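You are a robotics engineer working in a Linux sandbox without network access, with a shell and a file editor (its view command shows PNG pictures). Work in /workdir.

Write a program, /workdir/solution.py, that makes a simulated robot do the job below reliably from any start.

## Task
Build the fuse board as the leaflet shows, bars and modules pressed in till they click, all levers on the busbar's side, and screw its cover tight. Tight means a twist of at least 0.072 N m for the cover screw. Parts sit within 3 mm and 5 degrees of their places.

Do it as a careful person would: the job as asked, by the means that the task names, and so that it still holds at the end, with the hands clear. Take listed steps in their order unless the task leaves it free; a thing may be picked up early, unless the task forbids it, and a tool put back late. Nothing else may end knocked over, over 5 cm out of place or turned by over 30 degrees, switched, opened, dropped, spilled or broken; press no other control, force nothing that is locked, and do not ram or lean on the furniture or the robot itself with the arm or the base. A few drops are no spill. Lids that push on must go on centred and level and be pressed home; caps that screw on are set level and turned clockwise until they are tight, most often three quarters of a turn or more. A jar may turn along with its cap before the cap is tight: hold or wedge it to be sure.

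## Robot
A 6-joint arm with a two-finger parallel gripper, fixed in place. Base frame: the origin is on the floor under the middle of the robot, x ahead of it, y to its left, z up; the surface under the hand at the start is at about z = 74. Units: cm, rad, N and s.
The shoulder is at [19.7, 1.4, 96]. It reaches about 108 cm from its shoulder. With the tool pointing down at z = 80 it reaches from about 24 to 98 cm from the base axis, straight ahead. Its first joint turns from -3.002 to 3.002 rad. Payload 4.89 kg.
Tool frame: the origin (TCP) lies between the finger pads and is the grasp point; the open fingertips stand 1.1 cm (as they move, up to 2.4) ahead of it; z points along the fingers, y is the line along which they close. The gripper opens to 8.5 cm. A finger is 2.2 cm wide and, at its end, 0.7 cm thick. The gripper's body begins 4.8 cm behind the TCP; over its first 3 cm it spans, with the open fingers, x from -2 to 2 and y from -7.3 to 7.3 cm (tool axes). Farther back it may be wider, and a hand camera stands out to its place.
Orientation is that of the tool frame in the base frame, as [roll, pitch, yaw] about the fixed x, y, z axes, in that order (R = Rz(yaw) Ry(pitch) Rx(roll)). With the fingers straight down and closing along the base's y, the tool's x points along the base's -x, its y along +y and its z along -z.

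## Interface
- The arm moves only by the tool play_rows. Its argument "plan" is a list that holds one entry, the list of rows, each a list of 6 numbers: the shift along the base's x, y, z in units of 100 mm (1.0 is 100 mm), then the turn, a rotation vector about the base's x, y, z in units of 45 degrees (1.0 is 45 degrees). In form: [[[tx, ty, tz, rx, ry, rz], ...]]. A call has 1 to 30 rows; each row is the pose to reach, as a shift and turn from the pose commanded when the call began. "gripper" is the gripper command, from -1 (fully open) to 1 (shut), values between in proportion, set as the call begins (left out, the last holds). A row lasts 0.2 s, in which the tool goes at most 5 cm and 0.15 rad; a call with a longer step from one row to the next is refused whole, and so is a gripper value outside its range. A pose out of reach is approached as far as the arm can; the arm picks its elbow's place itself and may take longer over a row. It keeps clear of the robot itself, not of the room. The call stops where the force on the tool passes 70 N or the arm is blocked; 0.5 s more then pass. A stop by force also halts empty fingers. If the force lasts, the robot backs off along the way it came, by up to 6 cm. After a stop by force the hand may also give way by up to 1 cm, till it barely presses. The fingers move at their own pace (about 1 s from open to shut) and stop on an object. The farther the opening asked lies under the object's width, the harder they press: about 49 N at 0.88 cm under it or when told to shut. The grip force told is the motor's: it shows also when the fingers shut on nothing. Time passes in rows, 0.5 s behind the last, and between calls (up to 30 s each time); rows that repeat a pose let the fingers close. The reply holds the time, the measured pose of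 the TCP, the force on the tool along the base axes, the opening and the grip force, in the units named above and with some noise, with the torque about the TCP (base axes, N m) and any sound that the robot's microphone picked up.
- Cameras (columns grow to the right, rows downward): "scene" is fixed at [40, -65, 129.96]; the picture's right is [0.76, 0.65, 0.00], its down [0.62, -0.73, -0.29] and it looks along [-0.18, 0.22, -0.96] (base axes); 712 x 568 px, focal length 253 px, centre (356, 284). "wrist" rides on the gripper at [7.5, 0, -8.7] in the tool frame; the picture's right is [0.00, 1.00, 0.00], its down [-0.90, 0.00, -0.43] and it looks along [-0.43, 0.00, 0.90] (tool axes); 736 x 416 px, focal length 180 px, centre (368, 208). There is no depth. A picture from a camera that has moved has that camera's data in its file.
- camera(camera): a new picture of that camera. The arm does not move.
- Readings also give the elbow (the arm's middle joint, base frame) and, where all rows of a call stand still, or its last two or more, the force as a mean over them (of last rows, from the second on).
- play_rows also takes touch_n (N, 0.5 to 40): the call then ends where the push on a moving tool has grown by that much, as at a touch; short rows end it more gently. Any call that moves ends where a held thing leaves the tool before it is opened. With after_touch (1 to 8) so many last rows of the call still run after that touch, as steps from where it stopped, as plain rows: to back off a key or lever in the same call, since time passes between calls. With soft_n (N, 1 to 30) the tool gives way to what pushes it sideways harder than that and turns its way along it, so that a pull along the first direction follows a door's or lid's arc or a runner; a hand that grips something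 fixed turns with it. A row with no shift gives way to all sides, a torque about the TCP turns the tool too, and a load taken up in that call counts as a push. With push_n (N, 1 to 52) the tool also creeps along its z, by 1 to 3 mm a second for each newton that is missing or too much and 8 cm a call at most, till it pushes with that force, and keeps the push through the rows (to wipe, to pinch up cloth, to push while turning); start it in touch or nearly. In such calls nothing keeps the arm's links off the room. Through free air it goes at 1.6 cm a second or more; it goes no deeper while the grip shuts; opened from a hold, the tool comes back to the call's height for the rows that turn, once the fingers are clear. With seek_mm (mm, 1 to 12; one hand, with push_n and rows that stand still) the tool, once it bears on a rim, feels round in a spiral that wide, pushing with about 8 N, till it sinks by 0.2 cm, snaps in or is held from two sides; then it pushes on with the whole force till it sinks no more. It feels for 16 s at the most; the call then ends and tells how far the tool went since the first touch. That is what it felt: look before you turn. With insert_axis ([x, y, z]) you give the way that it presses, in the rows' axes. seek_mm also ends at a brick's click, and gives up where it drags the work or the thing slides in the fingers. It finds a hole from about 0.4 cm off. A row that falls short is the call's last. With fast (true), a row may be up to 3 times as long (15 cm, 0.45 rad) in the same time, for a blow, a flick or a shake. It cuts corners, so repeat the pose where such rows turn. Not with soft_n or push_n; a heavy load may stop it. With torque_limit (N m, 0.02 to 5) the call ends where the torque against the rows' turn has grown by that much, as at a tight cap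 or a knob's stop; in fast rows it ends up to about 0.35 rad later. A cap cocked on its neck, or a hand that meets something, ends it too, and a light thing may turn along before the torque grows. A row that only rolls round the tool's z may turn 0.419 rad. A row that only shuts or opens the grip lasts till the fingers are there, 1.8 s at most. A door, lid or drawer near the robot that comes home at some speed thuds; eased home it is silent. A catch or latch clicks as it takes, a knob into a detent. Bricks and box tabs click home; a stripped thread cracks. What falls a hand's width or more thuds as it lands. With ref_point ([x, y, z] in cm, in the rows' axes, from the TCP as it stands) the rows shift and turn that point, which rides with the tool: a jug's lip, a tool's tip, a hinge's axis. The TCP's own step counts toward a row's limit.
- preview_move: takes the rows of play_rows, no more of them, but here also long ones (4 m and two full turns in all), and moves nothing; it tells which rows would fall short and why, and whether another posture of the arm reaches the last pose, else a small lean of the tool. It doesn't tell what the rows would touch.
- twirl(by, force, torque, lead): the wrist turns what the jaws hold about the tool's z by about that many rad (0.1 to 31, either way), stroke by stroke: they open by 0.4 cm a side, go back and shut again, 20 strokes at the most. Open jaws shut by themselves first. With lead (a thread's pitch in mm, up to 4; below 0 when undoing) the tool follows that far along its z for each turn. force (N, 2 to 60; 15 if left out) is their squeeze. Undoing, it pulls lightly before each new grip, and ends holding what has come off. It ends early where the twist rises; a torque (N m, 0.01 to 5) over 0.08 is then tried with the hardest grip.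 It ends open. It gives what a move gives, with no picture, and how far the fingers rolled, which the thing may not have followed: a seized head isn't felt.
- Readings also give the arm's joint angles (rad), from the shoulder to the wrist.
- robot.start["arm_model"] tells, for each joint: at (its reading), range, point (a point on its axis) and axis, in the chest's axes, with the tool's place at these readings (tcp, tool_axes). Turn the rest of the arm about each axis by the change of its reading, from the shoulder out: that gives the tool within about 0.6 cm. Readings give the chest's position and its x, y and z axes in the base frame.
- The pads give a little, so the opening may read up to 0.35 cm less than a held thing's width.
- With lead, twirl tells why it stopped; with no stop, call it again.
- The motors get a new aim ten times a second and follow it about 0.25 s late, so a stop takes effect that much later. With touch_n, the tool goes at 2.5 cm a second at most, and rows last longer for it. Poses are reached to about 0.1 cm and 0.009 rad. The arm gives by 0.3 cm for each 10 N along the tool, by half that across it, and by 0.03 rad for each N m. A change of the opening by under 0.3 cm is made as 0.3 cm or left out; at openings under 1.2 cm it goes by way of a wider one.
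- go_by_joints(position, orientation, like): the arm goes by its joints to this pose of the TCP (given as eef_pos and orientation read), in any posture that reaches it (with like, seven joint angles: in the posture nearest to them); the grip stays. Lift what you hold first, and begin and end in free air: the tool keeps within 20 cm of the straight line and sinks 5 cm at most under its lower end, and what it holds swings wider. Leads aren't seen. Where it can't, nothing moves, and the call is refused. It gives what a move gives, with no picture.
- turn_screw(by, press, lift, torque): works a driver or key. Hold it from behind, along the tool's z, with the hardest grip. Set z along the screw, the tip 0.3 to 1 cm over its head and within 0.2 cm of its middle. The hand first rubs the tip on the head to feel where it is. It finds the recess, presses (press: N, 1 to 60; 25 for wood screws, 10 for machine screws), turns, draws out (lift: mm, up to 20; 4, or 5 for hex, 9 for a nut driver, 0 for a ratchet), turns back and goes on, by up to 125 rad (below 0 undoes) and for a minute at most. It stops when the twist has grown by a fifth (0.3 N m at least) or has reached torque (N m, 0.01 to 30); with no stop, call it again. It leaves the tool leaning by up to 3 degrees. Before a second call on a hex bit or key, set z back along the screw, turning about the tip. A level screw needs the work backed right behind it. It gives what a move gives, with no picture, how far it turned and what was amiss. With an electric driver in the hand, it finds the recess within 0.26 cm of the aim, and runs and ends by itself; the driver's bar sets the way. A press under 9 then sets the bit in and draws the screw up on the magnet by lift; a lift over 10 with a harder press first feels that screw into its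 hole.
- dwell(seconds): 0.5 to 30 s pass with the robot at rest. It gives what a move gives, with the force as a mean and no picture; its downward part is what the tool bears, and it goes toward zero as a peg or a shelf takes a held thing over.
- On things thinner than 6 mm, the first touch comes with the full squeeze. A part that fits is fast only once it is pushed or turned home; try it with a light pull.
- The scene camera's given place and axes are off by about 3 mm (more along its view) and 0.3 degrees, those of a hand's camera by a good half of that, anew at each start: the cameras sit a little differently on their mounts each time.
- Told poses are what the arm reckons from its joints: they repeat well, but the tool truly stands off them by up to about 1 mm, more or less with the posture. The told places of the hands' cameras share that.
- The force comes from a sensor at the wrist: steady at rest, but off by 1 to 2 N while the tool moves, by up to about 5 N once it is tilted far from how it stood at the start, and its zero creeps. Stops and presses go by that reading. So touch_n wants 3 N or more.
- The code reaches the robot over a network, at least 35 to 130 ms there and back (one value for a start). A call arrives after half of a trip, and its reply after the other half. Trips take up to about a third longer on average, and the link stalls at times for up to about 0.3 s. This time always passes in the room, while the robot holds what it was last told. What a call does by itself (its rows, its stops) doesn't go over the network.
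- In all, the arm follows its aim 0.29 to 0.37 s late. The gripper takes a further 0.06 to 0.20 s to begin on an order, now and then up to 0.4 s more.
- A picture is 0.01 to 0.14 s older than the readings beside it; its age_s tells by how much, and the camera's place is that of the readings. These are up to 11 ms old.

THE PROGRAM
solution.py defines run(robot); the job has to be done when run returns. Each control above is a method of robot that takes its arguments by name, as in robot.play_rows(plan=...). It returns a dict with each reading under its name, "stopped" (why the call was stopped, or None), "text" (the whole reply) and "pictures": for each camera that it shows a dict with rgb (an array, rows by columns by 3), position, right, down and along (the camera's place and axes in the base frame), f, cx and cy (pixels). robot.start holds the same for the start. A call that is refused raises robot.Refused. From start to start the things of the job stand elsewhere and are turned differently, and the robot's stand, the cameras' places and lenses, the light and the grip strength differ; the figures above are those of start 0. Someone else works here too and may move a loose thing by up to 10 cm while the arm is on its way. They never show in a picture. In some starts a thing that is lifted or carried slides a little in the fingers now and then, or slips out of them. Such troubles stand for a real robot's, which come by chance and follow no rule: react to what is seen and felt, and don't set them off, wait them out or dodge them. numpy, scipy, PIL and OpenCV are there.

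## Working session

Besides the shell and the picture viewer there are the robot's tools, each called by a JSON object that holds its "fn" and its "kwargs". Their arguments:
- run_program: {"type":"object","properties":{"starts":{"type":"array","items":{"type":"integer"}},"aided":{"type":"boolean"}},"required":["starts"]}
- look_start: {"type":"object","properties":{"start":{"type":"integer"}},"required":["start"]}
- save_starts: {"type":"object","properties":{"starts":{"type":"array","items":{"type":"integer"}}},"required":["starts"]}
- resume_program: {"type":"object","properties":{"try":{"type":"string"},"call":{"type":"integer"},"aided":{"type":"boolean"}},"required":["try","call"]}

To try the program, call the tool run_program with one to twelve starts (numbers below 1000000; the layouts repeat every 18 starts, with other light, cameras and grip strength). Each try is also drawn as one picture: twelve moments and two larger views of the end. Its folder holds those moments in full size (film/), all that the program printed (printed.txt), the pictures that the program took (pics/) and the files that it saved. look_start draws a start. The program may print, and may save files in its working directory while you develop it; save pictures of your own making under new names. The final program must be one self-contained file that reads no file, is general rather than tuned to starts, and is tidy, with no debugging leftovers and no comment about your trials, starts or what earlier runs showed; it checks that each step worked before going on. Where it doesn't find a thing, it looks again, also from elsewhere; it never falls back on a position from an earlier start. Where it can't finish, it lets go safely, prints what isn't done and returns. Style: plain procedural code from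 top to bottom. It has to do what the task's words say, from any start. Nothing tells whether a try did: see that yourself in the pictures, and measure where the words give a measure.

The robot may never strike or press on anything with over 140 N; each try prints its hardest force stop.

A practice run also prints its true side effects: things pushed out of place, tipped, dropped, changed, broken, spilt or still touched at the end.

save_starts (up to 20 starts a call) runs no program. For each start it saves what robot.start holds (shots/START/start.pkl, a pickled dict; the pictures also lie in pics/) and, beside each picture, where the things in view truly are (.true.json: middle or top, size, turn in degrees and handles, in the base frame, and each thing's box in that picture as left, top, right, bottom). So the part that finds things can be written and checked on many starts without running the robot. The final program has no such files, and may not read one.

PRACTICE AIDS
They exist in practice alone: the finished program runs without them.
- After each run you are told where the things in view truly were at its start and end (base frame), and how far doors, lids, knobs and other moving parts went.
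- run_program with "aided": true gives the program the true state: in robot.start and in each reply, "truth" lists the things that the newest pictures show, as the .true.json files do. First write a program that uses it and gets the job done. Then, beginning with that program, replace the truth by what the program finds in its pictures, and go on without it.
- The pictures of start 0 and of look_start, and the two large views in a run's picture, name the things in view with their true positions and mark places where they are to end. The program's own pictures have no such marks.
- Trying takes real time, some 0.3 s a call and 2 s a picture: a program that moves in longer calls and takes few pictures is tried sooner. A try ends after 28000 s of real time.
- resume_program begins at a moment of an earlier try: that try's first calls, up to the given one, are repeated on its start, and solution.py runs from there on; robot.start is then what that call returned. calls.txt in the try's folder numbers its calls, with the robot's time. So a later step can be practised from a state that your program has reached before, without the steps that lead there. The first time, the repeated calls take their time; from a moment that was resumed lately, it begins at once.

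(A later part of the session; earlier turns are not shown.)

View /workdir/v/o.png

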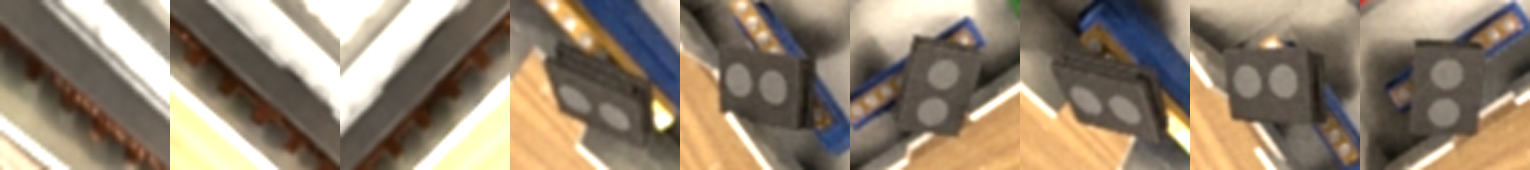

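```bash
cd /workdir && wc -l src/*.py && cat src/a_head.py src/b_arm.py
```

```text
   144 src/a_head.py
   189 src/b_arm.py
   113 src/c_parts.py
   311 src/d_vision.py
   234 src/e_world.py
   272 src/ee_stray.py
   240 src/f_plan.py
   199 src/g_moves.py
   168 src/h_fit.py
   148 src/i_screw.py
    48 src/z_run.py
  2066 total
"""Builds the fuse board. Lengths are in cm; poses are 4 x 4 matrices in the base frame."""
from functools import lru_cache
from itertools import takewhile

import cv2
import numpy as np
from numpy.lib.stride_tricks import sliding_window_view
from scipy.ndimage import distance_transform_edt, gaussian_filter1d
from scipy.spatial.transform import Rotation

UP = np.array([0.0, 0.0, 1.0])
AXES = np.eye(3)
NO_BOXES = np.zeros((0, 15))


class Record:
    """A few named values."""

    def __init__(self, **values):
        self.__dict__.update(values)


class Trouble(Exception):
    """A step did not work out."""


arm, world = Record(), Record()


# ---------------------------------------------------------------- geometry

def pose(turn=AXES, place=(0, 0, 0)):
    T = np.eye(4)
    T[:3, :3], T[:3, 3] = turn, place
    return T


def shift(x=0.0, y=0.0, z=0.0):
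    return pose(place=(x, y, z))


def spin(axis, degrees):
    c, s = np.cos(np.radians(degrees)), np.sin(np.radians(degrees))
    i, j = (axis + 1) % 3, (axis + 2) % 3
    T = np.eye(4)
    T[i, i], T[i, j], T[j, i], T[j, j] = c, -s, s, c
    return T


def inverse(T):
    return pose(T[:3, :3].T, -T[:3, :3].T @ T[:3, 3])


def apply(T, points):
    return np.asarray(points, float) @ T[:3, :3].T + T[:3, 3]


def unit(v):
    return np.asarray(v, float) / np.linalg.norm(v)


def rotation_vector(R):
    return Rotation.from_matrix(R).as_rotvec()


def rotation_matrix(v):
    return Rotation.from_rotvec(v).as_matrix()


def degrees_between(A, B):
    return np.degrees(np.linalg.norm(rotation_vector(A[:3, :3] @ B[:3, :3].T)))


def distance(A, B):
    return np.linalg.norm(A[:3, 3] - B[:3, 3])


def raised(T, height):
    return shift(z=height) @ T


def swung(T, centre, degrees):
    """T turned about the upright line through the centre."""
    return pose(place=centre) @ spin(2, degrees) @ pose(place=-centre) @ T


def heading(v):
    return np.degrees(np.arctan2(v[1], v[0]))


def solids(bounds, T=np.eye(4)):
    """Boxes given by their two corners, as rows of centre, half size and axes, placed at T."""
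    bounds = np.asarray(bounds, float).reshape(-1, 2, 3)
    axes = np.tile(T[:3, :3].ravel(), (len(bounds), 1))
    return np.hstack([apply(T, bounds.mean(1)), abs(bounds[:, 1] - bounds[:, 0]) / 2, axes])


def moved(T, boxes):
    axes = T[:3, :3] @ boxes[:, 6:].reshape(-1, 3, 3)
    return np.hstack([apply(T, boxes[:, :3]), boxes[:, 3:6], axes.reshape(-1, 9)])


def extent(boxes):
    """Half size of each box along the base axes."""
    return (abs(boxes[:, 6:].reshape(-1, 3, 3)) * boxes[:, None, 3:6]).sum(2)


def corners_of(boxes):
    signs = np.indices((2, 2, 2)).reshape(3, -1).T * 2 - 1
    return boxes[:, None, :3] + signs * boxes[:, None, 3:6] @ boxes[:, 6:].reshape(-1, 3, 3).transpose(0, 2, 1)


def lowest(boxes):
    return (boxes[:, 2] - extent(boxes)[:, 2]).min()


def gap(A, B, most=3.0):
    """The least distance between two sets of boxes, by separating axes; below 0 where they overlap."""
    if not len(A) or not len(B):
        return most
    apart = abs(A[:, None, :3] - B[None, :, :3]) - extent(A)[:, None] - extent(B)[None]
    i, j = np.nonzero(apart.max(2) < most)
    if not len(i):
        return most
    a, b = A[i, 6:].reshape(-1, 3, 3), B[j, 6:].reshape(-1, 3, 3)
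    ea, eb = a.transpose(0, 2, 1), b.transpose(0, 2, 1)
    axes = np.concatenate([ea, eb, np.cross(ea[:, :, None], eb[:, None]).reshape(-1, 9, 3)], 1)
    length = np.linalg.norm(axes, axis=2)
    room = abs(axes @ (A[i, :3] - B[j, :3])[:, :, None]) - abs(axes @ a) @ A[i, 3:6, None] - abs(axes @ b) @ B[j, 3:6, None]
    room = np.where(length > 0.05, room[:, :, 0] / np.maximum(length, 0.05), -np.inf)
    return min(most, room.max(1).min())


def first_hit(starts, ways, boxes, skin=0.0):
    """For each ray, after how many lengths of its way it enters a box, and which box that is."""
    if not len(boxes):
        return np.full(len(ways), np.inf), np.zeros(len(ways), int)
    axes = boxes[:, 6:].reshape(-1, 3, 3).transpose(0, 2, 1)
    start = (axes @ np.atleast_2d(starts).T - axes @ boxes[:, :3, None]).astype(np.float32)
    pace = 1 / ((axes @ ways.T).astype(np.float32) + np.float32(1e-9))
    middle, spread = -start * pace, (boxes[:, 3:6, None] + skin).astype(np.float32) * abs(pace)
    enter, leave = (middle - spread).max(1), (middle + spread).min(1)
    enter[(enter >= leave) | (leave <= 0)] = np.inf
    return enter.min(0), enter.argmin(0)

# ---------------------------------------------------------------- the arm and its hand

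UPPER_ARM, FOREARM, WRIST_SIDE, WRIST_OUT, TOOL_LENGTH = 42.5, 39.2, 13.4, 10.0, 24.2
JOINT_LOW = np.array([-1.84, -1.6, 0.22, -1.1, 0.22, -2.98])
JOINT_HIGH = np.array([2.9, 1.9, 2.75, 4.7, 2.9, 2.98])
FLIP = np.diag([-1.0, 1.0, -1.0])
FULL_OPENING = 8.52
PAD = 1.1
SPRING = 0.03
CAMERA = np.array([7.5, 0.0, -8.7])


def joints_for(T):
    """The six joint angles that put the tool at T (one pose or many), the elbow up; the arm is straight where T is too far."""
    x, y, z = np.moveaxis(T[..., :3, 3] - TOOL_LENGTH * T[..., :3, 2] - arm.base, -1, 0)
    out = np.sqrt(np.maximum(x ** 2 + y ** 2 - WRIST_SIDE ** 2, 1.0))
    q1 = np.arctan2(y, x) - np.arctan2(WRIST_SIDE, out)
    R = np.moveaxis(T[..., :3, :3] @ FLIP, (-2, -1), (0, 1))
    ahead, aside = np.cos(q1) * R[0] + np.sin(q1) * R[1], np.cos(q1) * R[1] - np.sin(q1) * R[0]
    pitch, roll, q6 = np.arctan2(ahead[2], R[2, 2]), -np.arcsin(np.clip(aside[2], -1, 1)), -np.arctan2(aside[0], aside[1])
    out, high = out - WRIST_OUT * np.cos(pitch), z + WRIST_OUT * np.sin(pitch)
    q3 = np.arccos(np.clip((out ** 2 + high ** 2 - UPPER_ARM ** 2 - FOREARM ** 2) / (2 * UPPER_ARM * FOREARM), -1, 1))
    q2 = np.arctan2(out, high) - np.arctan2(FOREARM * np.sin(q3), UPPER_ARM + FOREARM * np.cos(q3))
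    return np.stack([q1, q2, q3, q2 + q3 - pitch, np.pi / 2 - roll, q6], -1)


def links_at(q):
    """Frames of the forearm's end, of the wrist's middle and of the tool at these joint angles."""
    d = np.degrees(q)
    forearm = (pose(place=arm.base) @ spin(2, d[0]) @ spin(1, d[1]) @ shift(z=UPPER_ARM)
               @ spin(1, d[2]) @ shift(z=FOREARM))
    wrist = forearm @ spin(1, -d[3]) @ shift(y=WRIST_SIDE)
    return forearm, wrist, wrist @ shift(x=WRIST_OUT) @ spin(0, 90 - d[4]) @ pose(FLIP) @ spin(2, d[5]) @ shift(z=TOOL_LENGTH)


def reachable(T):
    q = joints_for(T)
    return ((q > JOINT_LOW) & (q < JOINT_HIGH)).all(-1)


def strain(T):
    """Grows as the joints near their limits and as the tool leans."""
    q = joints_for(T)
    return np.exp(-3 * np.minimum(q - JOINT_LOW, JOINT_HIGH - q)).sum(-1) + 1 + T[..., 2, 2]


def fingertip(opening):
    """How far the fingertips stand ahead of the TCP."""
    return np.sqrt(5.715 ** 2 - ((opening - 1.1) / 2) ** 2) - 3.255


def pads(opening):
    y, z = opening / 2, fingertip(opening)
    return solids([[(-PAD, s * y, z - 3.75), (PAD, s * (y + 0.7), z)] for s in (-1, 1)])


@lru_cache(maxsize=200)
def hand(opening):
    """The gripper's outline in the tool frame."""
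    y, z = opening / 2, fingertip(opening)
    bounds = [[(-2, -4.2, -10.3), (2, 4.2, -7)], [(-2, -2.5, -7), (2, 2.5, -4.8)],
              [(-5.7, -1.8, -13.2), (-3, 1.8, -8.4)], [(3, -0.8, -13.6), (7.5, 0.8, -11)]]
    parts = [pads(opening), solids([(-1.75, -1.8, -3.4), (1.75, 1.8, -0.1)], pose(place=CAMERA) @ spin(1, -25.5))]
    parts += [solids([(-3.9, -1.6, -29), (3.9, 1.6, -10.2)], spin(2, a)) for a in (0, 45, 90, 135)]
    for s in (-1, 1):
        bounds += [[(-0.8, s * y, z - 3.9), (0.8, s * (y + 1.25), z - 0.6)]]
        knuckle, elbow = (y + 2.2, z - 5.0), (5.9 + 0.6 * min(opening / 4, 1), -7.0 - 0.31 * opening)
        for start, end, half_x, half in (((1.3, -7.8), (y + 0.75, z - 4.3), 2.0, 0.6), (knuckle, elbow, 1.3, 0.85),
                                         ((y + 0.8, z - 4.7), knuckle, 1.3, 0.7), ((3.1, -8.4), elbow, 1.0, 0.85)):
            way = np.subtract(end, start) * (s, 1)
            along = shift(0, s * start[0], start[1]) @ spin(0, heading(way))
            parts.append(solids([(-half_x, -half, -half), (half_x, np.linalg.norm(way) + half, half)], along))
    return np.vstack(parts + [solids(bounds)])


def arm_outline(T):
    forearm, wrist, _ = links_at(joints_for(T))
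    return np.vstack([solids([(-4, -5.5, -FOREARM), (4, 7, 4)], forearm), solids([(-5.5, -7, -4), (14, 4, 4)], wrist)])


def tool_down(place, camera_heading):
    """The tool pointing straight down, with its camera on the side given in degrees."""
    return pose(place=place) @ spin(2, camera_heading + 180) @ pose(FLIP)


def note(reply):
    arm.reply = reply
    arm.at = pose(Rotation.from_euler("xyz", reply["orientation"]).as_matrix(), reply["eef_pos"])
    arm.opening = reply["gripper_width"]
    arm.force = np.array(reply.get("mean force", reply["contact_force"]))
    arm.heard += " ".join(line for line in reply["text"].splitlines() if line.startswith("heard"))


def play(poses, **options):
    """Moves the tool through the poses, one to a row. Returns whether it got to the last one."""
    for first in range(0, len(poses), 30):
        part = poses[first:first + 30]
        rows = [np.r_[(T[:3, 3] - arm.aim[:3, 3]) / 10, rotation_vector(T[:3, :3] @ arm.aim[:3, :3].T) / (np.pi / 4)].tolist()
                for T in part]
        try:
            note(arm.robot.play_rows(plan=[rows], **options))
        except arm.robot.Refused as refusal:
            raise Trouble(f"a move was refused: {refusal}")
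        if arm.reply["stopped"] or "out of reach" in arm.reply["text"]:
            arm.aim = arm.at
            if arm.held and "left the tool" in str(arm.reply["stopped"]):
                arm.slipped = True
                check_hold()
            return False
        arm.aim = part[-1]
    return True


def line(A, B, step=4.0):
    way, turn = B[:3, 3] - A[:3, 3], rotation_vector(B[:3, :3] @ A[:3, :3].T)
    count = max(1, int(np.ceil(max(np.linalg.norm(way) / step, np.linalg.norm(turn) / 0.12))))
    return [pose(rotation_matrix(turn * k / count) @ A[:3, :3], A[:3, 3] + way * k / count) for k in range(1, count + 1)]


def glide(T, step=4.0):
    return play(line(arm.aim, T, step) + [T])


def settle(T):
    """Brings the tool to T in free air. The arm moves in steps of 1 mm and half a degree; a greater miss is taken out."""
    for _ in range(3):
        glide(T, 1.0)
        if abs(arm.at - T)[:3, 3].max() < 0.085 and np.degrees(abs(rotation_vector(arm.at[:3, :3] @ T[:3, :3].T))).max() < 0.35:
            return
        arm.aim = arm.at


def feel(T, newtons=5.0, step=0.4):
    """Moves slowly to T. Returns whether the tool touched something on its way."""
    start = arm.aim[:3, 3]
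    if play(line(arm.aim, T, step), touch_n=newtons):
        return False
    if "row's line" in arm.reply["text"]:
        way = unit(T[:3, 3] - start)
        arm.aim = pose(T[:3, :3], start + way * (way @ (arm.at[:3, 3] - start)))
    return True


def set_opening(opening, rows=1):
    play([arm.aim] * rows, gripper=float(np.clip(1 - 2 * opening / FULL_OPENING, -1, 1)))


def grasping_outline():
    """The hand with what it holds, in the tool frame."""
    return np.vstack([hand(arm.opening), arm.load])


def above(T, outline, level):
    """T raised till the outline, given in the tool frame, and the wrist are over the level."""
    return raised(T, max(0.0, level - min(lowest(moved(T, outline)), lowest(arm_outline(T)))))


def hover(T):
    """T raised till the hand and its load pass over everything."""
    return above(T, grasping_outline(), free_level())


def route(A, B):
    """Poses from A up over everything, across by the joints, and down to B."""
    outline, level = grasping_outline(), free_level()
    tall = np.vstack([NO_BOXES] + [moved(t.pose, t.kind.bulk) for t in world.things if t.kind is LEAFLET])

    def inside(T):
        for _ in range(20):
            if joints_for(T)[2] > JOINT_LOW[2] and gap(np.vstack([moved(T, outline), arm_outline(T)]), tall) >= 3:
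                break
            T = shift(*1.5 * unit((arm.base - T[:3, 3]) * (1, 1, 0))) @ T
        return T

    first, last = above(A, outline, level), above(B, outline, level)
    start, end = joints_for(first), joints_for(last)
    count = int(np.ceil(abs(end - start).max() / 0.1))
    corners = [inside(above(links_at(start + (end - start) * k / count)[2], outline, level)) for k in range(1, count)]
    poses = []
    for corner in [first, first] + corners + [last, last, B]:
        poses += line(poses[-1] if poses else A, corner)
    return poses


def travel(T):
    """Takes the tool and its load to T by way of free air."""
    if not play(route(arm.aim, T)):
        raise Trouble("the arm was stopped on its way: " + str(arm.reply["stopped"] or "out of reach"))
```

```bash
cd /workdir && cat src/g_moves.py
```

```text
# ---------------------------------------------------------------- picking up and setting down

def hold(thing, grip):
    """Notes what the hand holds, if anything, and its pose in the tool frame."""
    arm.held, arm.grip, arm.slipped = thing, grip, False
    arm.load = moved(grip, thing.kind.bulk) if thing else NO_BOXES


def height_over(T):
    return arm.at[2, 3] - T[2, 3]


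def pick(thing, grasp, opening):
    """Takes a thing off the bench, after a last look at it."""
    set_opening(FULL_OPENING)
    travel(hover(thing.pose @ grasp.pose))
    expected = thing.pose
    if not refit(thing, look()) or distance(expected, thing.pose) > 0.6:
        raise Trouble(f"the {thing.kind.name} is no longer where it was seen")
    T = thing.pose @ grasp.pose
    set_opening(opening)
    settle(raised(T, height_over(T)))
    if not feel(raised(T, 1.8)):
        settle(raised(T, 1.8))
        if not feel(raised(T, 0.4 * grasp.grope), 4, 0.2) and grasp.grope and feel(raised(T, -0.4), 3, 0.05):
            glide(raised(arm.aim, 0.06))
    if abs(height_over(T)) > 0.35:
        raise Trouble(f"the fingers did not get down beside the {thing.kind.name}")
    x, _, z = np.zeros(3) if grasp.grope else apply(inverse(arm.at), T[:3, 3])
    set_opening(0, 3)
    if not -0.45 < arm.opening - grasp.width < 0.25:
        set_opening(opening, 2)
        raise Trouble(f"the fingers missed the {thing.kind.name}")
    hold(thing, shift(x, 0, z) @ inverse(grasp.pose))
    if thing.kind is DRIVER and world.home is None:
        world.home = thing.pose
    arm.width, arm.back = arm.opening, Record(place=thing.pose, release=opening)
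    glide(raised(arm.aim, 2), 0.5)
    check_hold()


def still_held():
    return arm.held is not None and not arm.slipped and arm.opening > 0.8 * arm.width - 0.2


def check_hold():
    if not still_held():
        raise Trouble(f"the {arm.held.kind.name} slipped out of the fingers")


def check_grip(view):
    """Corrects the pose of the held thing in the fingers. A slide is taken for true only if it suits the view much better."""
    check_hold()
    kind, twists = arm.held.kind, np.kron(np.eye(2), arm.at[:3, :3].T)
    if kind in (SCREW, DRIVER):
        return
    T, share = fit(kind, arm.at @ arm.grip, [view], freedom=twists[:2])
    slid, better = fit(kind, align(kind, T, [view], NO_BOXES, 1.0, twists[::2]), [view], freedom=twists[[0, 1, 2, 4]])
    if max(share, better - 0.1) > 0.4:
        hold(arm.held, inverse(arm.at) @ (slid if better > share + 0.2 else T))


def let_go(opening):
    """Takes the load off the fingers, opens them and lifts the hand clear."""
    arm.held.pose = arm.at @ arm.grip
    hold(None, None)
    play([arm.aim] * 2)
    set_opening(opening, 3)
    glide(raised(arm.aim, 2), 0.5)
    glide(hover(arm.aim))


def put(place, opening, anyway=False):
    """Sets the held thing down on the bench."""
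    thing = arm.held
    travel(hover(place @ inverse(arm.grip)))
    check_grip(look())
    T = place @ inverse(arm.grip)
    settle(raised(T, height_over(T)))
    touched = feel(raised(T, 0.8)) or feel(raised(T, -0.6), 3, 0.08)
    check_hold()
    if not anyway and not (touched and height_over(T) < 0.8):
        raise Trouble(f"the {thing.kind.name} did not come down on the bench")
    glide(raised(arm.aim, 0.05))
    let_go(opening)
    thing.pose = shift(*(thing.pose - place)[:2, 3]) @ place


def set_back():
    """Puts the held thing down where it was taken from."""
    glide(hover(arm.aim), 1.0)
    if arm.held.kind is DRIVER and driver_lean() < DRIVER_LEAN - 5:
        locate(world.case)
        swivel(DRIVER_LEAN)
    put(arm.back.place, arm.back.release, anyway=True)


def pinch(thing, grasp):
    """Grips a thing where it lies, and notes a free place to set it down."""
    T, place = grasp.tool, place_to_lay(thing, grasp.tool, grasp.opening)
    if place is None:
        raise Trouble(f"there is no free place for the {thing.kind.name}")
    start = shift(*3 * way_in(T)) @ T
    set_opening(grasp.opening)
    travel(hover(start))
    settle(raised(start, height_over(start)))
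    if not feel(start):
        settle(start)
        if feel(shift(*-(0.8 if thing.kind is SCREW else 0.2) * way_in(T)) @ T, 3, 0.1):
            glide(raised(arm.aim, 0.06))
    if height_over(T) > 0.7:
        raise Trouble(f"the fingers did not get down beside the {thing.kind.name}")
    set_opening(0, 4)
    if arm.opening < 0.2:
        set_opening(grasp.opening, 2)
        raise Trouble(f"the fingers missed the {thing.kind.name}")
    hold(thing, inverse(arm.at) @ thing.pose)
    arm.width, arm.back = arm.opening, Record(place=place, release=grasp.opening)


def nudge(thing, drag):
    """Drags a thing a little way with the fingertips, out of a spot where it is hard to take."""
    if np.isinf(drag.cost):
        raise Trouble(f"there is no way to take the {thing.kind.name}")
    set_opening(0)
    travel(raised(drag.tool, 3))
    if feel(raised(drag.tool, -1), 3, 0.1):
        feel(drag.way @ arm.aim, 10, 0.2)
    glide(raised(arm.aim, 2), 0.5)
    glide(hover(arm.aim))
    thing.pose = raised(drag.way @ thing.pose, 0.05)


def rescue(thing):
    """Brings a thing that the usual grasps can't take to a free place, or at least to a better one."""
    grasp = best_pinch(thing, obstacles(thing))
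    doubt = grasp.cost + 30 * (world.whim * world.dice.random() > 0.6)
    if doubt > 8 and (drag := plan_nudge(thing)).cost + 3 <= doubt:
        nudge(thing, drag)
        return
    pinch(thing, grasp)
    if feel(raised(arm.aim, 3), 10 if thing.kind is COVER else 7, 0.2):
        glide(thing.pose @ inverse(arm.grip), 0.3)
        let_go(grasp.opening)
        raise Trouble(f"the {thing.kind.name} is stuck")
    set_back()


def recover():
    """Gets the hand empty and clear after a trouble, and looks for what has slipped out of it."""
    for _ in range(3):
        try:
            if still_held():
                set_back()
        except Trouble as trouble:
            print(f"Trouble: {trouble}.")
    lost = arm.held
    if still_held():
        feel(raised(arm.at, -30))
    if lost:
        let_go(arm.width + 1.0)
    glide(hover(arm.aim), 1.0)
    if lost:
        find_again(lost)


def make_room(thing, goals, fitting):
    """Moves a loose part that alone keeps a thing from being taken. Returns whether there was one."""
    place = middle_of(thing)
    parts = [t for t in world.things if t is not thing and t.kind.grasps and t.kind is not DRIVER and not astray(t)]
    for part in sorted(parts, key=lambda t: np.linalg.norm(middle_of(t) - place))[:6]:
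        if plan(thing, goals, fitting, without=part):
            locate(part)
            transfer = plan(part, shun=place)
            if transfer:
                pick(part, transfer.grasp, transfer.opening)
                put(transfer.place, transfer.release)
                locate(part)
                return True
    return False


def fetch(thing, goals, fitting):
    """Takes a thing up with a grasp that brings it to one of the goals, turning it over on the way as needed."""
    for _ in range(9):
        locate(thing)
        check_around(middle_of(thing))
        transfer = not astray(thing) and plan(thing, goals, fitting)
        if not transfer:
            if astray(thing) or not make_room(thing, goals, fitting):
                rescue(thing)
            continue
        pick(thing, transfer.grasp, transfer.opening)
        if transfer.last:
            return transfer
        put(transfer.place, transfer.release)
    raise Trouble(f"the {thing.kind.name} could not be turned the right way")
```

```bash
cd /workdir && cat src/h_fit.py src/i_screw.py src/z_run.py
```

```text
# ---------------------------------------------------------------- fitting the parts

def step_of(kind, place, turns, rim, clicks=True, beside=0.0):
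    """A part's place in the case, the turns about it that are as good, and how much higher the part rests when it misses its seat.
    Down to the height beside, it keeps a little off its neighbour."""
    return Record(kind=kind, site=shift(*place), turns=turns, rim=rim, clicks=clicks, beside=beside)


EITHER_WAY = (0, 180)
COVER_TOP, SCREW_X = 7.7, 11.7
STEPS = [step_of(BUSBAR, (-1.8, -6.6, 3.25), EITHER_WAY, 0.45),
         step_of(NEUTRAL_BAR, (5.6, 6.6, 3.25), EITHER_WAY, 0.45),
         step_of(EARTH_BAR, (-5.6, 6.6, 3.25), EITHER_WAY, 0.45),
         *[step_of(ENTRY, (x, 9.865, 4.0), EITHER_WAY, 2.8, clicks=False) for x in (6, -6)],
         *[step_of(kind, (x, 0, 2.5), [0], 0.54, beside=1.2) for kind, x in (
             (MAIN_SWITCH, 8.12), (LEAKAGE_SWITCH, 4.53), (ORANGE_BREAKER, 1.85), (ORANGE_BREAKER, 0.05), (BLUE_BREAKER, -1.75),
             (BLUE_BREAKER, -3.55), (GREEN_BREAKER, -5.35), (GREEN_BREAKER, -7.15))],
         step_of(BLANK, (-9.0, 0, 2.5), EITHER_WAY, 0.54, beside=2.6),
         step_of(COVER, (0, 0, 6.6), [0], 0.6, clicks=False),
         *[step_of(SCREW, (x, 0, COVER_TOP + 1.0), range(0, 360, 15), 0.6, clicks=False) for x in (SCREW_X, -SCREW_X)]]
TAPS = sorted(((0.13 * (i + j % 2 / 2), 0.11 * j) for i in range(-4, 4) for j in range(-3, 4)), key=lambda o: np.hypot(*o))[:31]


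def along_case(T, x, y=0.0):
    return shift(*world.case.pose[:3, :2] @ (x, y)) @ T


def tap(T, newtons):
    """Takes the held thing over the tool pose T and lowers it till it touches. Gives the height reached."""
    settle(raised(T, arm.aim[2, 3] - T[2, 3]))
    feel(raised(T, -0.6), newtons, 0.1)
    check_hold()
    return height_over(T)


def is_fast(lift):
    """Lifts the held thing. Returns whether something holds it back."""
    fast = feel(raised(arm.aim, lift), 5, 0.1)
    if fast:
        glide(raised(arm.aim, -0.1))
    return fast


def press(most):
    """Pushes down step by step, till it clicks or the force is reached, then eases off. Returns whether it clicked."""
    play([arm.aim] * 3)
    arm.heard, start, force = "", arm.at, arm.force[2]
    while arm.force[2] - force < most and height_over(start) > -0.8 and "snap" not in arm.heard:
        if not play([raised(arm.aim, -0.2)] * 3):
            break
    glide(raised(arm.aim, max(0, height_over(arm.aim) - 0.05)), 0.3)
    return "snap" in arm.heard


def click_in(step, T):
    """Feels for the rim beside the seat, then for a spot where the part sinks under the rim, and presses it there."""
    newtons, start = 9 if step.beside else 4, arm.aim
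    for x in (0, -0.1, 0.1, -0.2, 0.2):
        rim = tap(along_case(T, x, 0.5), newtons)
        if rim < step.rim + 0.7:
            break
        glide(raised(arm.aim, start[2, 3] - arm.aim[2, 3]), 0.5)
    else:
        return False
    for dx, y in dict.fromkeys((dx * (not step.beside), y) for dx, y in TAPS):
        glide(raised(arm.aim, max(rim, step.rim) + 0.35 - height_over(T)), 0.5)
        height = tap(along_case(T, x + dx, y), newtons)
        if height < rim - 0.18 and (press(52) or is_fast(0.4)):
            return True
        rim = max(rim, height) if height < step.rim + 0.3 else rim
    return False


def slide_in(step, T):
    """Feels for a spot where the part sinks into its place, and makes sure that it is all the way down."""
    for x, y in TAPS:
        if tap(along_case(T, x, y), 4) < step.rim and step.kind is not SCREW:
            press(15)
        if height_over(T) < (-0.15 if step.kind is SCREW else 0.35):
            return True
        glide(raised(arm.aim, max(0.3, step.rim - height_over(T))), 0.5)
    return False


def seat(step, T):
    """Lowers the held part towards the tool pose T and brings it home."""
    start = along_case(T, -0.25 * bool(step.beside))
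    settle(raised(start, height_over(T)))
    if feel(raised(start, max(step.beside, step.rim + 1.0))):
        glide(raised(arm.aim, 0.4))
    if not (click_in if step.clicks else slide_in)(step, T):
        raise Trouble(f"the {step.kind.name} did not go into its place")


def head_height(step):
    """Feels with the shut fingers how far the screw at this step's hole stands up from the cover."""
    heights = []
    set_opening(0)
    for y in (5.5, 0):
        place = apply(world.case.pose, (step.site[0, 3], y, COVER_TOP))
        T = tool_down(place + fingertip(0) * UP, heading(arm.base - place))
        travel(raised(T, 2))
        settle(raised(T, 2))
        feel(raised(T, -0.5), 3, 0.08)
        heights.append(height_over(T))
        glide(raised(T, 2), 0.5)
    glide(hover(arm.aim))
    return heights[1] - heights[0]


def screw_stands(step):
    return 0.15 < head_height(step) < 0.78


def sits_in(step, thing):
    """Whether a part lies in its seat already, as it may after a fall."""
    sites = [world.case.pose @ step.site @ spin(2, turn) for turn in step.turns]
    return any(distance(thing.pose, T) < 0.35 and degrees_between(thing.pose, T) < 5 for T in sites)


def carry_in(step, thing):
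    """Fetches a part and brings it home in its seat."""
    case = world.case
    transfer = fetch(thing, [case.pose @ step.site @ spin(2, turn) for turn in step.turns], True)
    site = inverse(case.pose) @ transfer.place
    travel(hover(transfer.place @ inverse(arm.grip)))
    view = look()
    check_grip(view)
    if not refit(case, view):
        raise Trouble("the case is no longer where it was seen")
    seat(step, case.pose @ site @ inverse(arm.grip))
    let_go(transfer.release)


def press_in(thing, grasp):
    """Presses home a part that lies in its seat."""
    pinch(thing, grasp)
    if not (press(52) or is_fast(0.4)):
        raise Trouble(f"the {thing.kind.name} did not click")
    let_go(grasp.opening)


def install(step):
    """Puts a part into its place in the case."""
    case, thing = world.case, thing_of(step.kind)
    if world.whim:
        locate(case)
    if step.clicks and sits_in(step, thing) and np.isfinite((grasp := best_pinch(thing, obstacles(thing))).cost):
        press_in(thing, grasp)
    else:
        carry_in(step, thing)
    forget(thing)
    blocks = [(colour, bounds + step.site[:3, 3]) for colour, bounds in step.kind.blocks]
    case.kind = kind_of("case", case.kind.blocks + blocks, [UPRIGHT], CASE.grain)


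def set_screw(step):
    """Stands a screw in its hole. After a trouble, feels first whether one has dropped into it."""
    hole = apply(world.case.pose, step.site[:3, 3])
    if world.whim:
        locate(world.case)
    if not (world.whim and screw_stands(step)):
        carry_in(step, thing_of(SCREW))
        if not screw_stands(step):
            raise Trouble("the screw does not stand in its hole")
    world.things = [t for t in world.things if t.kind is not SCREW or np.linalg.norm(middle_of(t) - hole) > 2]


# ---------------------------------------------------------------- driving the screws

TIGHT = 0.072


def driver_pivot():
    """The point between the pads that the held screwdriver's axis passes through, in the tool frame."""
    return np.array([0, 0, fingertip(arm.width) - 0.9])


def hold_driver(tip, length):
    """Notes that the held screwdriver points at a place in the tool frame, and how far its tip is from the pivot."""
    back = unit(driver_pivot() - tip)
    x = unit(np.cross(arm.grip[:3, 1], back))
    hold(arm.held, pose(np.column_stack([x, np.cross(back, x), back]), driver_pivot() - length * back))


def driver_length():
    return np.linalg.norm(arm.grip[:3, 3] - driver_pivot())


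def driver_lean():
    return np.degrees(np.arctan2(-arm.grip[0, 2], -arm.grip[2, 2]))


def see_tip(view):
    """Corrects the screwdriver's grip from the end of its shaft, a thin dark line before the pale cover."""
    left, top = np.int32(project(view, apply(arm.at, arm.grip[:3, 3]))) - (20, 22)
    light = cv2.resize(view.rgb[top:top + 38, left:left + 41].mean(2), None, fx=4, fy=4, interpolation=cv2.INTER_CUBIC)
    dark = 1 - light / cv2.morphologyEx(light, cv2.MORPH_CLOSE, np.ones((1, 33)))
    middle = 48 + gaussian_filter1d(dark[-32:].sum(0), 4)[48:-48].argmax()
    dark *= (abs(np.arange(dark.shape[1]) - middle) < 14) & (dark > 0.08)
    labels = cv2.connectedComponents(np.uint8(dark > 0))[1]
    shaft = dark * (labels == np.bincount(labels.ravel(), dark.ravel()).argmax())
    rows = np.flatnonzero(shaft.any(1))
    if len(rows) < 16 or rows[0] == 0:
        raise Trouble("the screwdriver's tip was not seen")
    end = np.argmax(shaft.max(1) > 0.5 * shaft[rows[0]:rows[0] + 14].max())
    column = np.average(np.arange(shaft.shape[1]), weights=shaft[end:end + 14].sum(0))
    eye = inverse(arm.at) @ eye_of(view)
    way, off = unit(rays(view, left + (column - 1.5) / 4, top + (end - 1.5) / 4) @ arm.at[:3, :3]), eye[:3, 3] - driver_pivot()
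    far = np.sqrt((way @ off) ** 2 - off @ off + driver_length() ** 2) - way @ off
    hold_driver(eye[:3, 3] + far * way, driver_length())


def over_cover(x, y, height):
    """The tool pose that holds the screwdriver upright so high over a spot of the cover, with the camera on the robot's side."""
    tip = apply(world.case.pose, (x, y, COVER_TOP + height))
    turn = tool_down(tip, heading(arm.base - tip))[:3, :3]
    turn = Rotation.align_vectors(UP, turn @ arm.grip[:3, 2])[0].as_matrix() @ turn
    return pose(turn, tip - turn @ arm.grip[:3, 3])


def stand_on_cover():
    """Sets the screwdriver upright on the plain half of the cover, and so finds where its tip is."""
    check_hold()
    settle(over_cover(0, 6.8, 3))
    view = look()
    see_tip(view)
    if not refit(world.case, view):
        raise Trouble("the case is no longer where it was seen")
    T = over_cover(0, 6.8, 0)
    settle(raised(T, 2.5))
    if not feel(raised(T, -2), 4, 0.15):
        raise Trouble("the screwdriver did not meet the cover")
    hold_driver(arm.grip[:3, 3], driver_length() + height_over(T))


def swivel(lean):
    """Lets the screwdriver turn between the loosened fingers, its tip on the cover, till it leans so many degrees off the tool's axis."""
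    if distance(arm.aim, over_cover(0, 6.8, 3)) > 14:
        travel(over_cover(0, 6.8, 3))
    for _ in range(4):
        stand_on_cover()
        turn, pivot = driver_lean() - lean, pose(place=driver_pivot())
        if abs(turn) < 1.2:
            break
        set_opening(arm.opening - 0.28, 3)
        glide(raised(arm.aim, -0.55), 0.3)
        start, upright = arm.aim, arm.at @ arm.grip
        play([start @ pivot @ spin(1, a) @ inverse(pivot) for a in np.linspace(0, turn, 3 + int(abs(turn) / 2))])
        set_opening(0, 3)
        hold_driver(apply(inverse(arm.at), upright[:3, 3]), driver_length())
        glide(raised(arm.aim, 2), 0.5)
    glide(raised(arm.aim, 2), 0.5)


def drive(x):
    """Turns one screw till it is tight, with its head down on the cover. Where the tip finds no hold, takes aim anew."""
    for miss in TAPS[:5]:
        swivel(0)
        T, beside = along_case(over_cover(x, 0, 0), *miss), over_cover(x, 5, 2.5)
        glide(beside)
        glide(raised(T, 2.5), 1.0)
        height = 0.45
        for _ in range(12):
            settle(raised(T, height + 0.95))
            note(arm.robot.turn_screw(by=60, press=10, lift=4, torque=3 * TIGHT))
            arm.aim, height, length = arm.at, height_over(T), driver_length()
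            stuck, idle = "twist" in str(arm.reply["stopped"]), arm.reply["turned"] < 0.5
            check_hold()
            glide(raised(arm.aim, 0.95), 0.5)
            if stuck or idle or height < -0.35:
                break
        glide(raised(T, 2.5), 1.0)
        glide(beside, 1.0)
        stand_on_cover()
        height -= driver_length() - length
        glide(raised(arm.aim, 2.5), 0.5)
        if height < -0.3:
            raise Trouble("the screwdriver found no screw in the hole")
        if stuck and height < 0.35:
            return
    raise Trouble("a screw did not get tight")


def tighten(loose):
    """Takes the screwdriver up, turns it in line with the tool, and drives home the screws that the list names."""
    locate(world.case)
    if astray(thing_of(DRIVER)):
        rescue(thing_of(DRIVER))
    for step in loose if world.whim else []:
        set_screw(step)
    if loose:
        fetch(thing_of(DRIVER), [world.case.pose @ shift(0, 6.8, COVER_TOP + 3) @ spin(2, turn) for turn in range(0, 360, 15)], True)
        while loose:
            drive(loose[0].site[0, 3])
            del loose[0]
        set_back()
        locate(world.case)
    loose += [step for step in STEPS[-2:] if not 0.15 < head_height(step) < 0.48]
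    if loose:
        raise Trouble("a screw's head is not down on the cover")


def put_back():
    """Brings the screwdriver to where it lay at first."""
    driver = thing_of(DRIVER)
    locate(driver)
    for _ in range(3):
        if np.linalg.norm(middle_of(driver) - apply(world.home, DRIVER.middle)) < 2.5 and degrees_between(driver.pose, world.home) < 15:
            return
        transfer = fetch(driver, [world.home], False)
        put(transfer.place, transfer.release)
        locate(driver)
    raise Trouble("the screwdriver does not stay in its place")


def begin(robot):
    arm.robot, arm.heard = robot, ""
    hold(None, None)
    list_grasps()
    arm.base = np.array(robot.start["chest position"]) + 6 * np.array(robot.start["chest axes"][0])
    note(robot.start)
    arm.aim = arm.at
    world.bench, world.headroom, world.things, world.album, world.home = 74.0, 20.0, [], [], None
    world.whim, world.dice = 0.0, np.random.default_rng(0)
    world.mount = {"wrist": np.eye(4), "scene": np.eye(4)}
    world.tints = {"wrist": [], "scene": []}
    world.views = [view_of(camera, picture) for camera, picture in robot.start["pictures"].items()]
    swing = np.degrees(-1.5 - joints_for(arm.at)[0])
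    if swing > 0:
        play([swung(arm.aim, arm.base, a) for a in np.linspace(0, swing, int(swing / 3) + 2)[1:]])


def persist(job, *details):
    """Does a job, trying again in a slightly different way after each trouble. Returns whether it got done."""
    for attempt in range(8):
        world.whim = 0.3 * attempt
        try:
            if attempt:
                recover()
            if attempt < 7:
                job(*details)
                return True
        except Trouble as trouble:
            print(f"Trouble: {trouble}.")
    return False


def run(robot):
    begin(robot)
    jobs = [("finding the parts", survey)]
    for step in STEPS:
        name = f"fitting the {step.kind.name}"
        jobs += [(name, picture_case), (name, set_screw if step.kind is SCREW else install, step)]
    name = "tightening the screws"
    jobs += [(name, picture_case), (name, tighten, STEPS[-2:]), ("putting the screwdriver back", put_back)]
    while jobs and persist(*jobs[0][1:]):
        del jobs[0]
    if jobs:
        print("Not done: " + ", ".join(dict.fromkeys(name for name, *_ in jobs)) + ".")
    else:
        print("The fuse board is built, its cover is screwed tight, and the screwdriver is back in its place.")
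```

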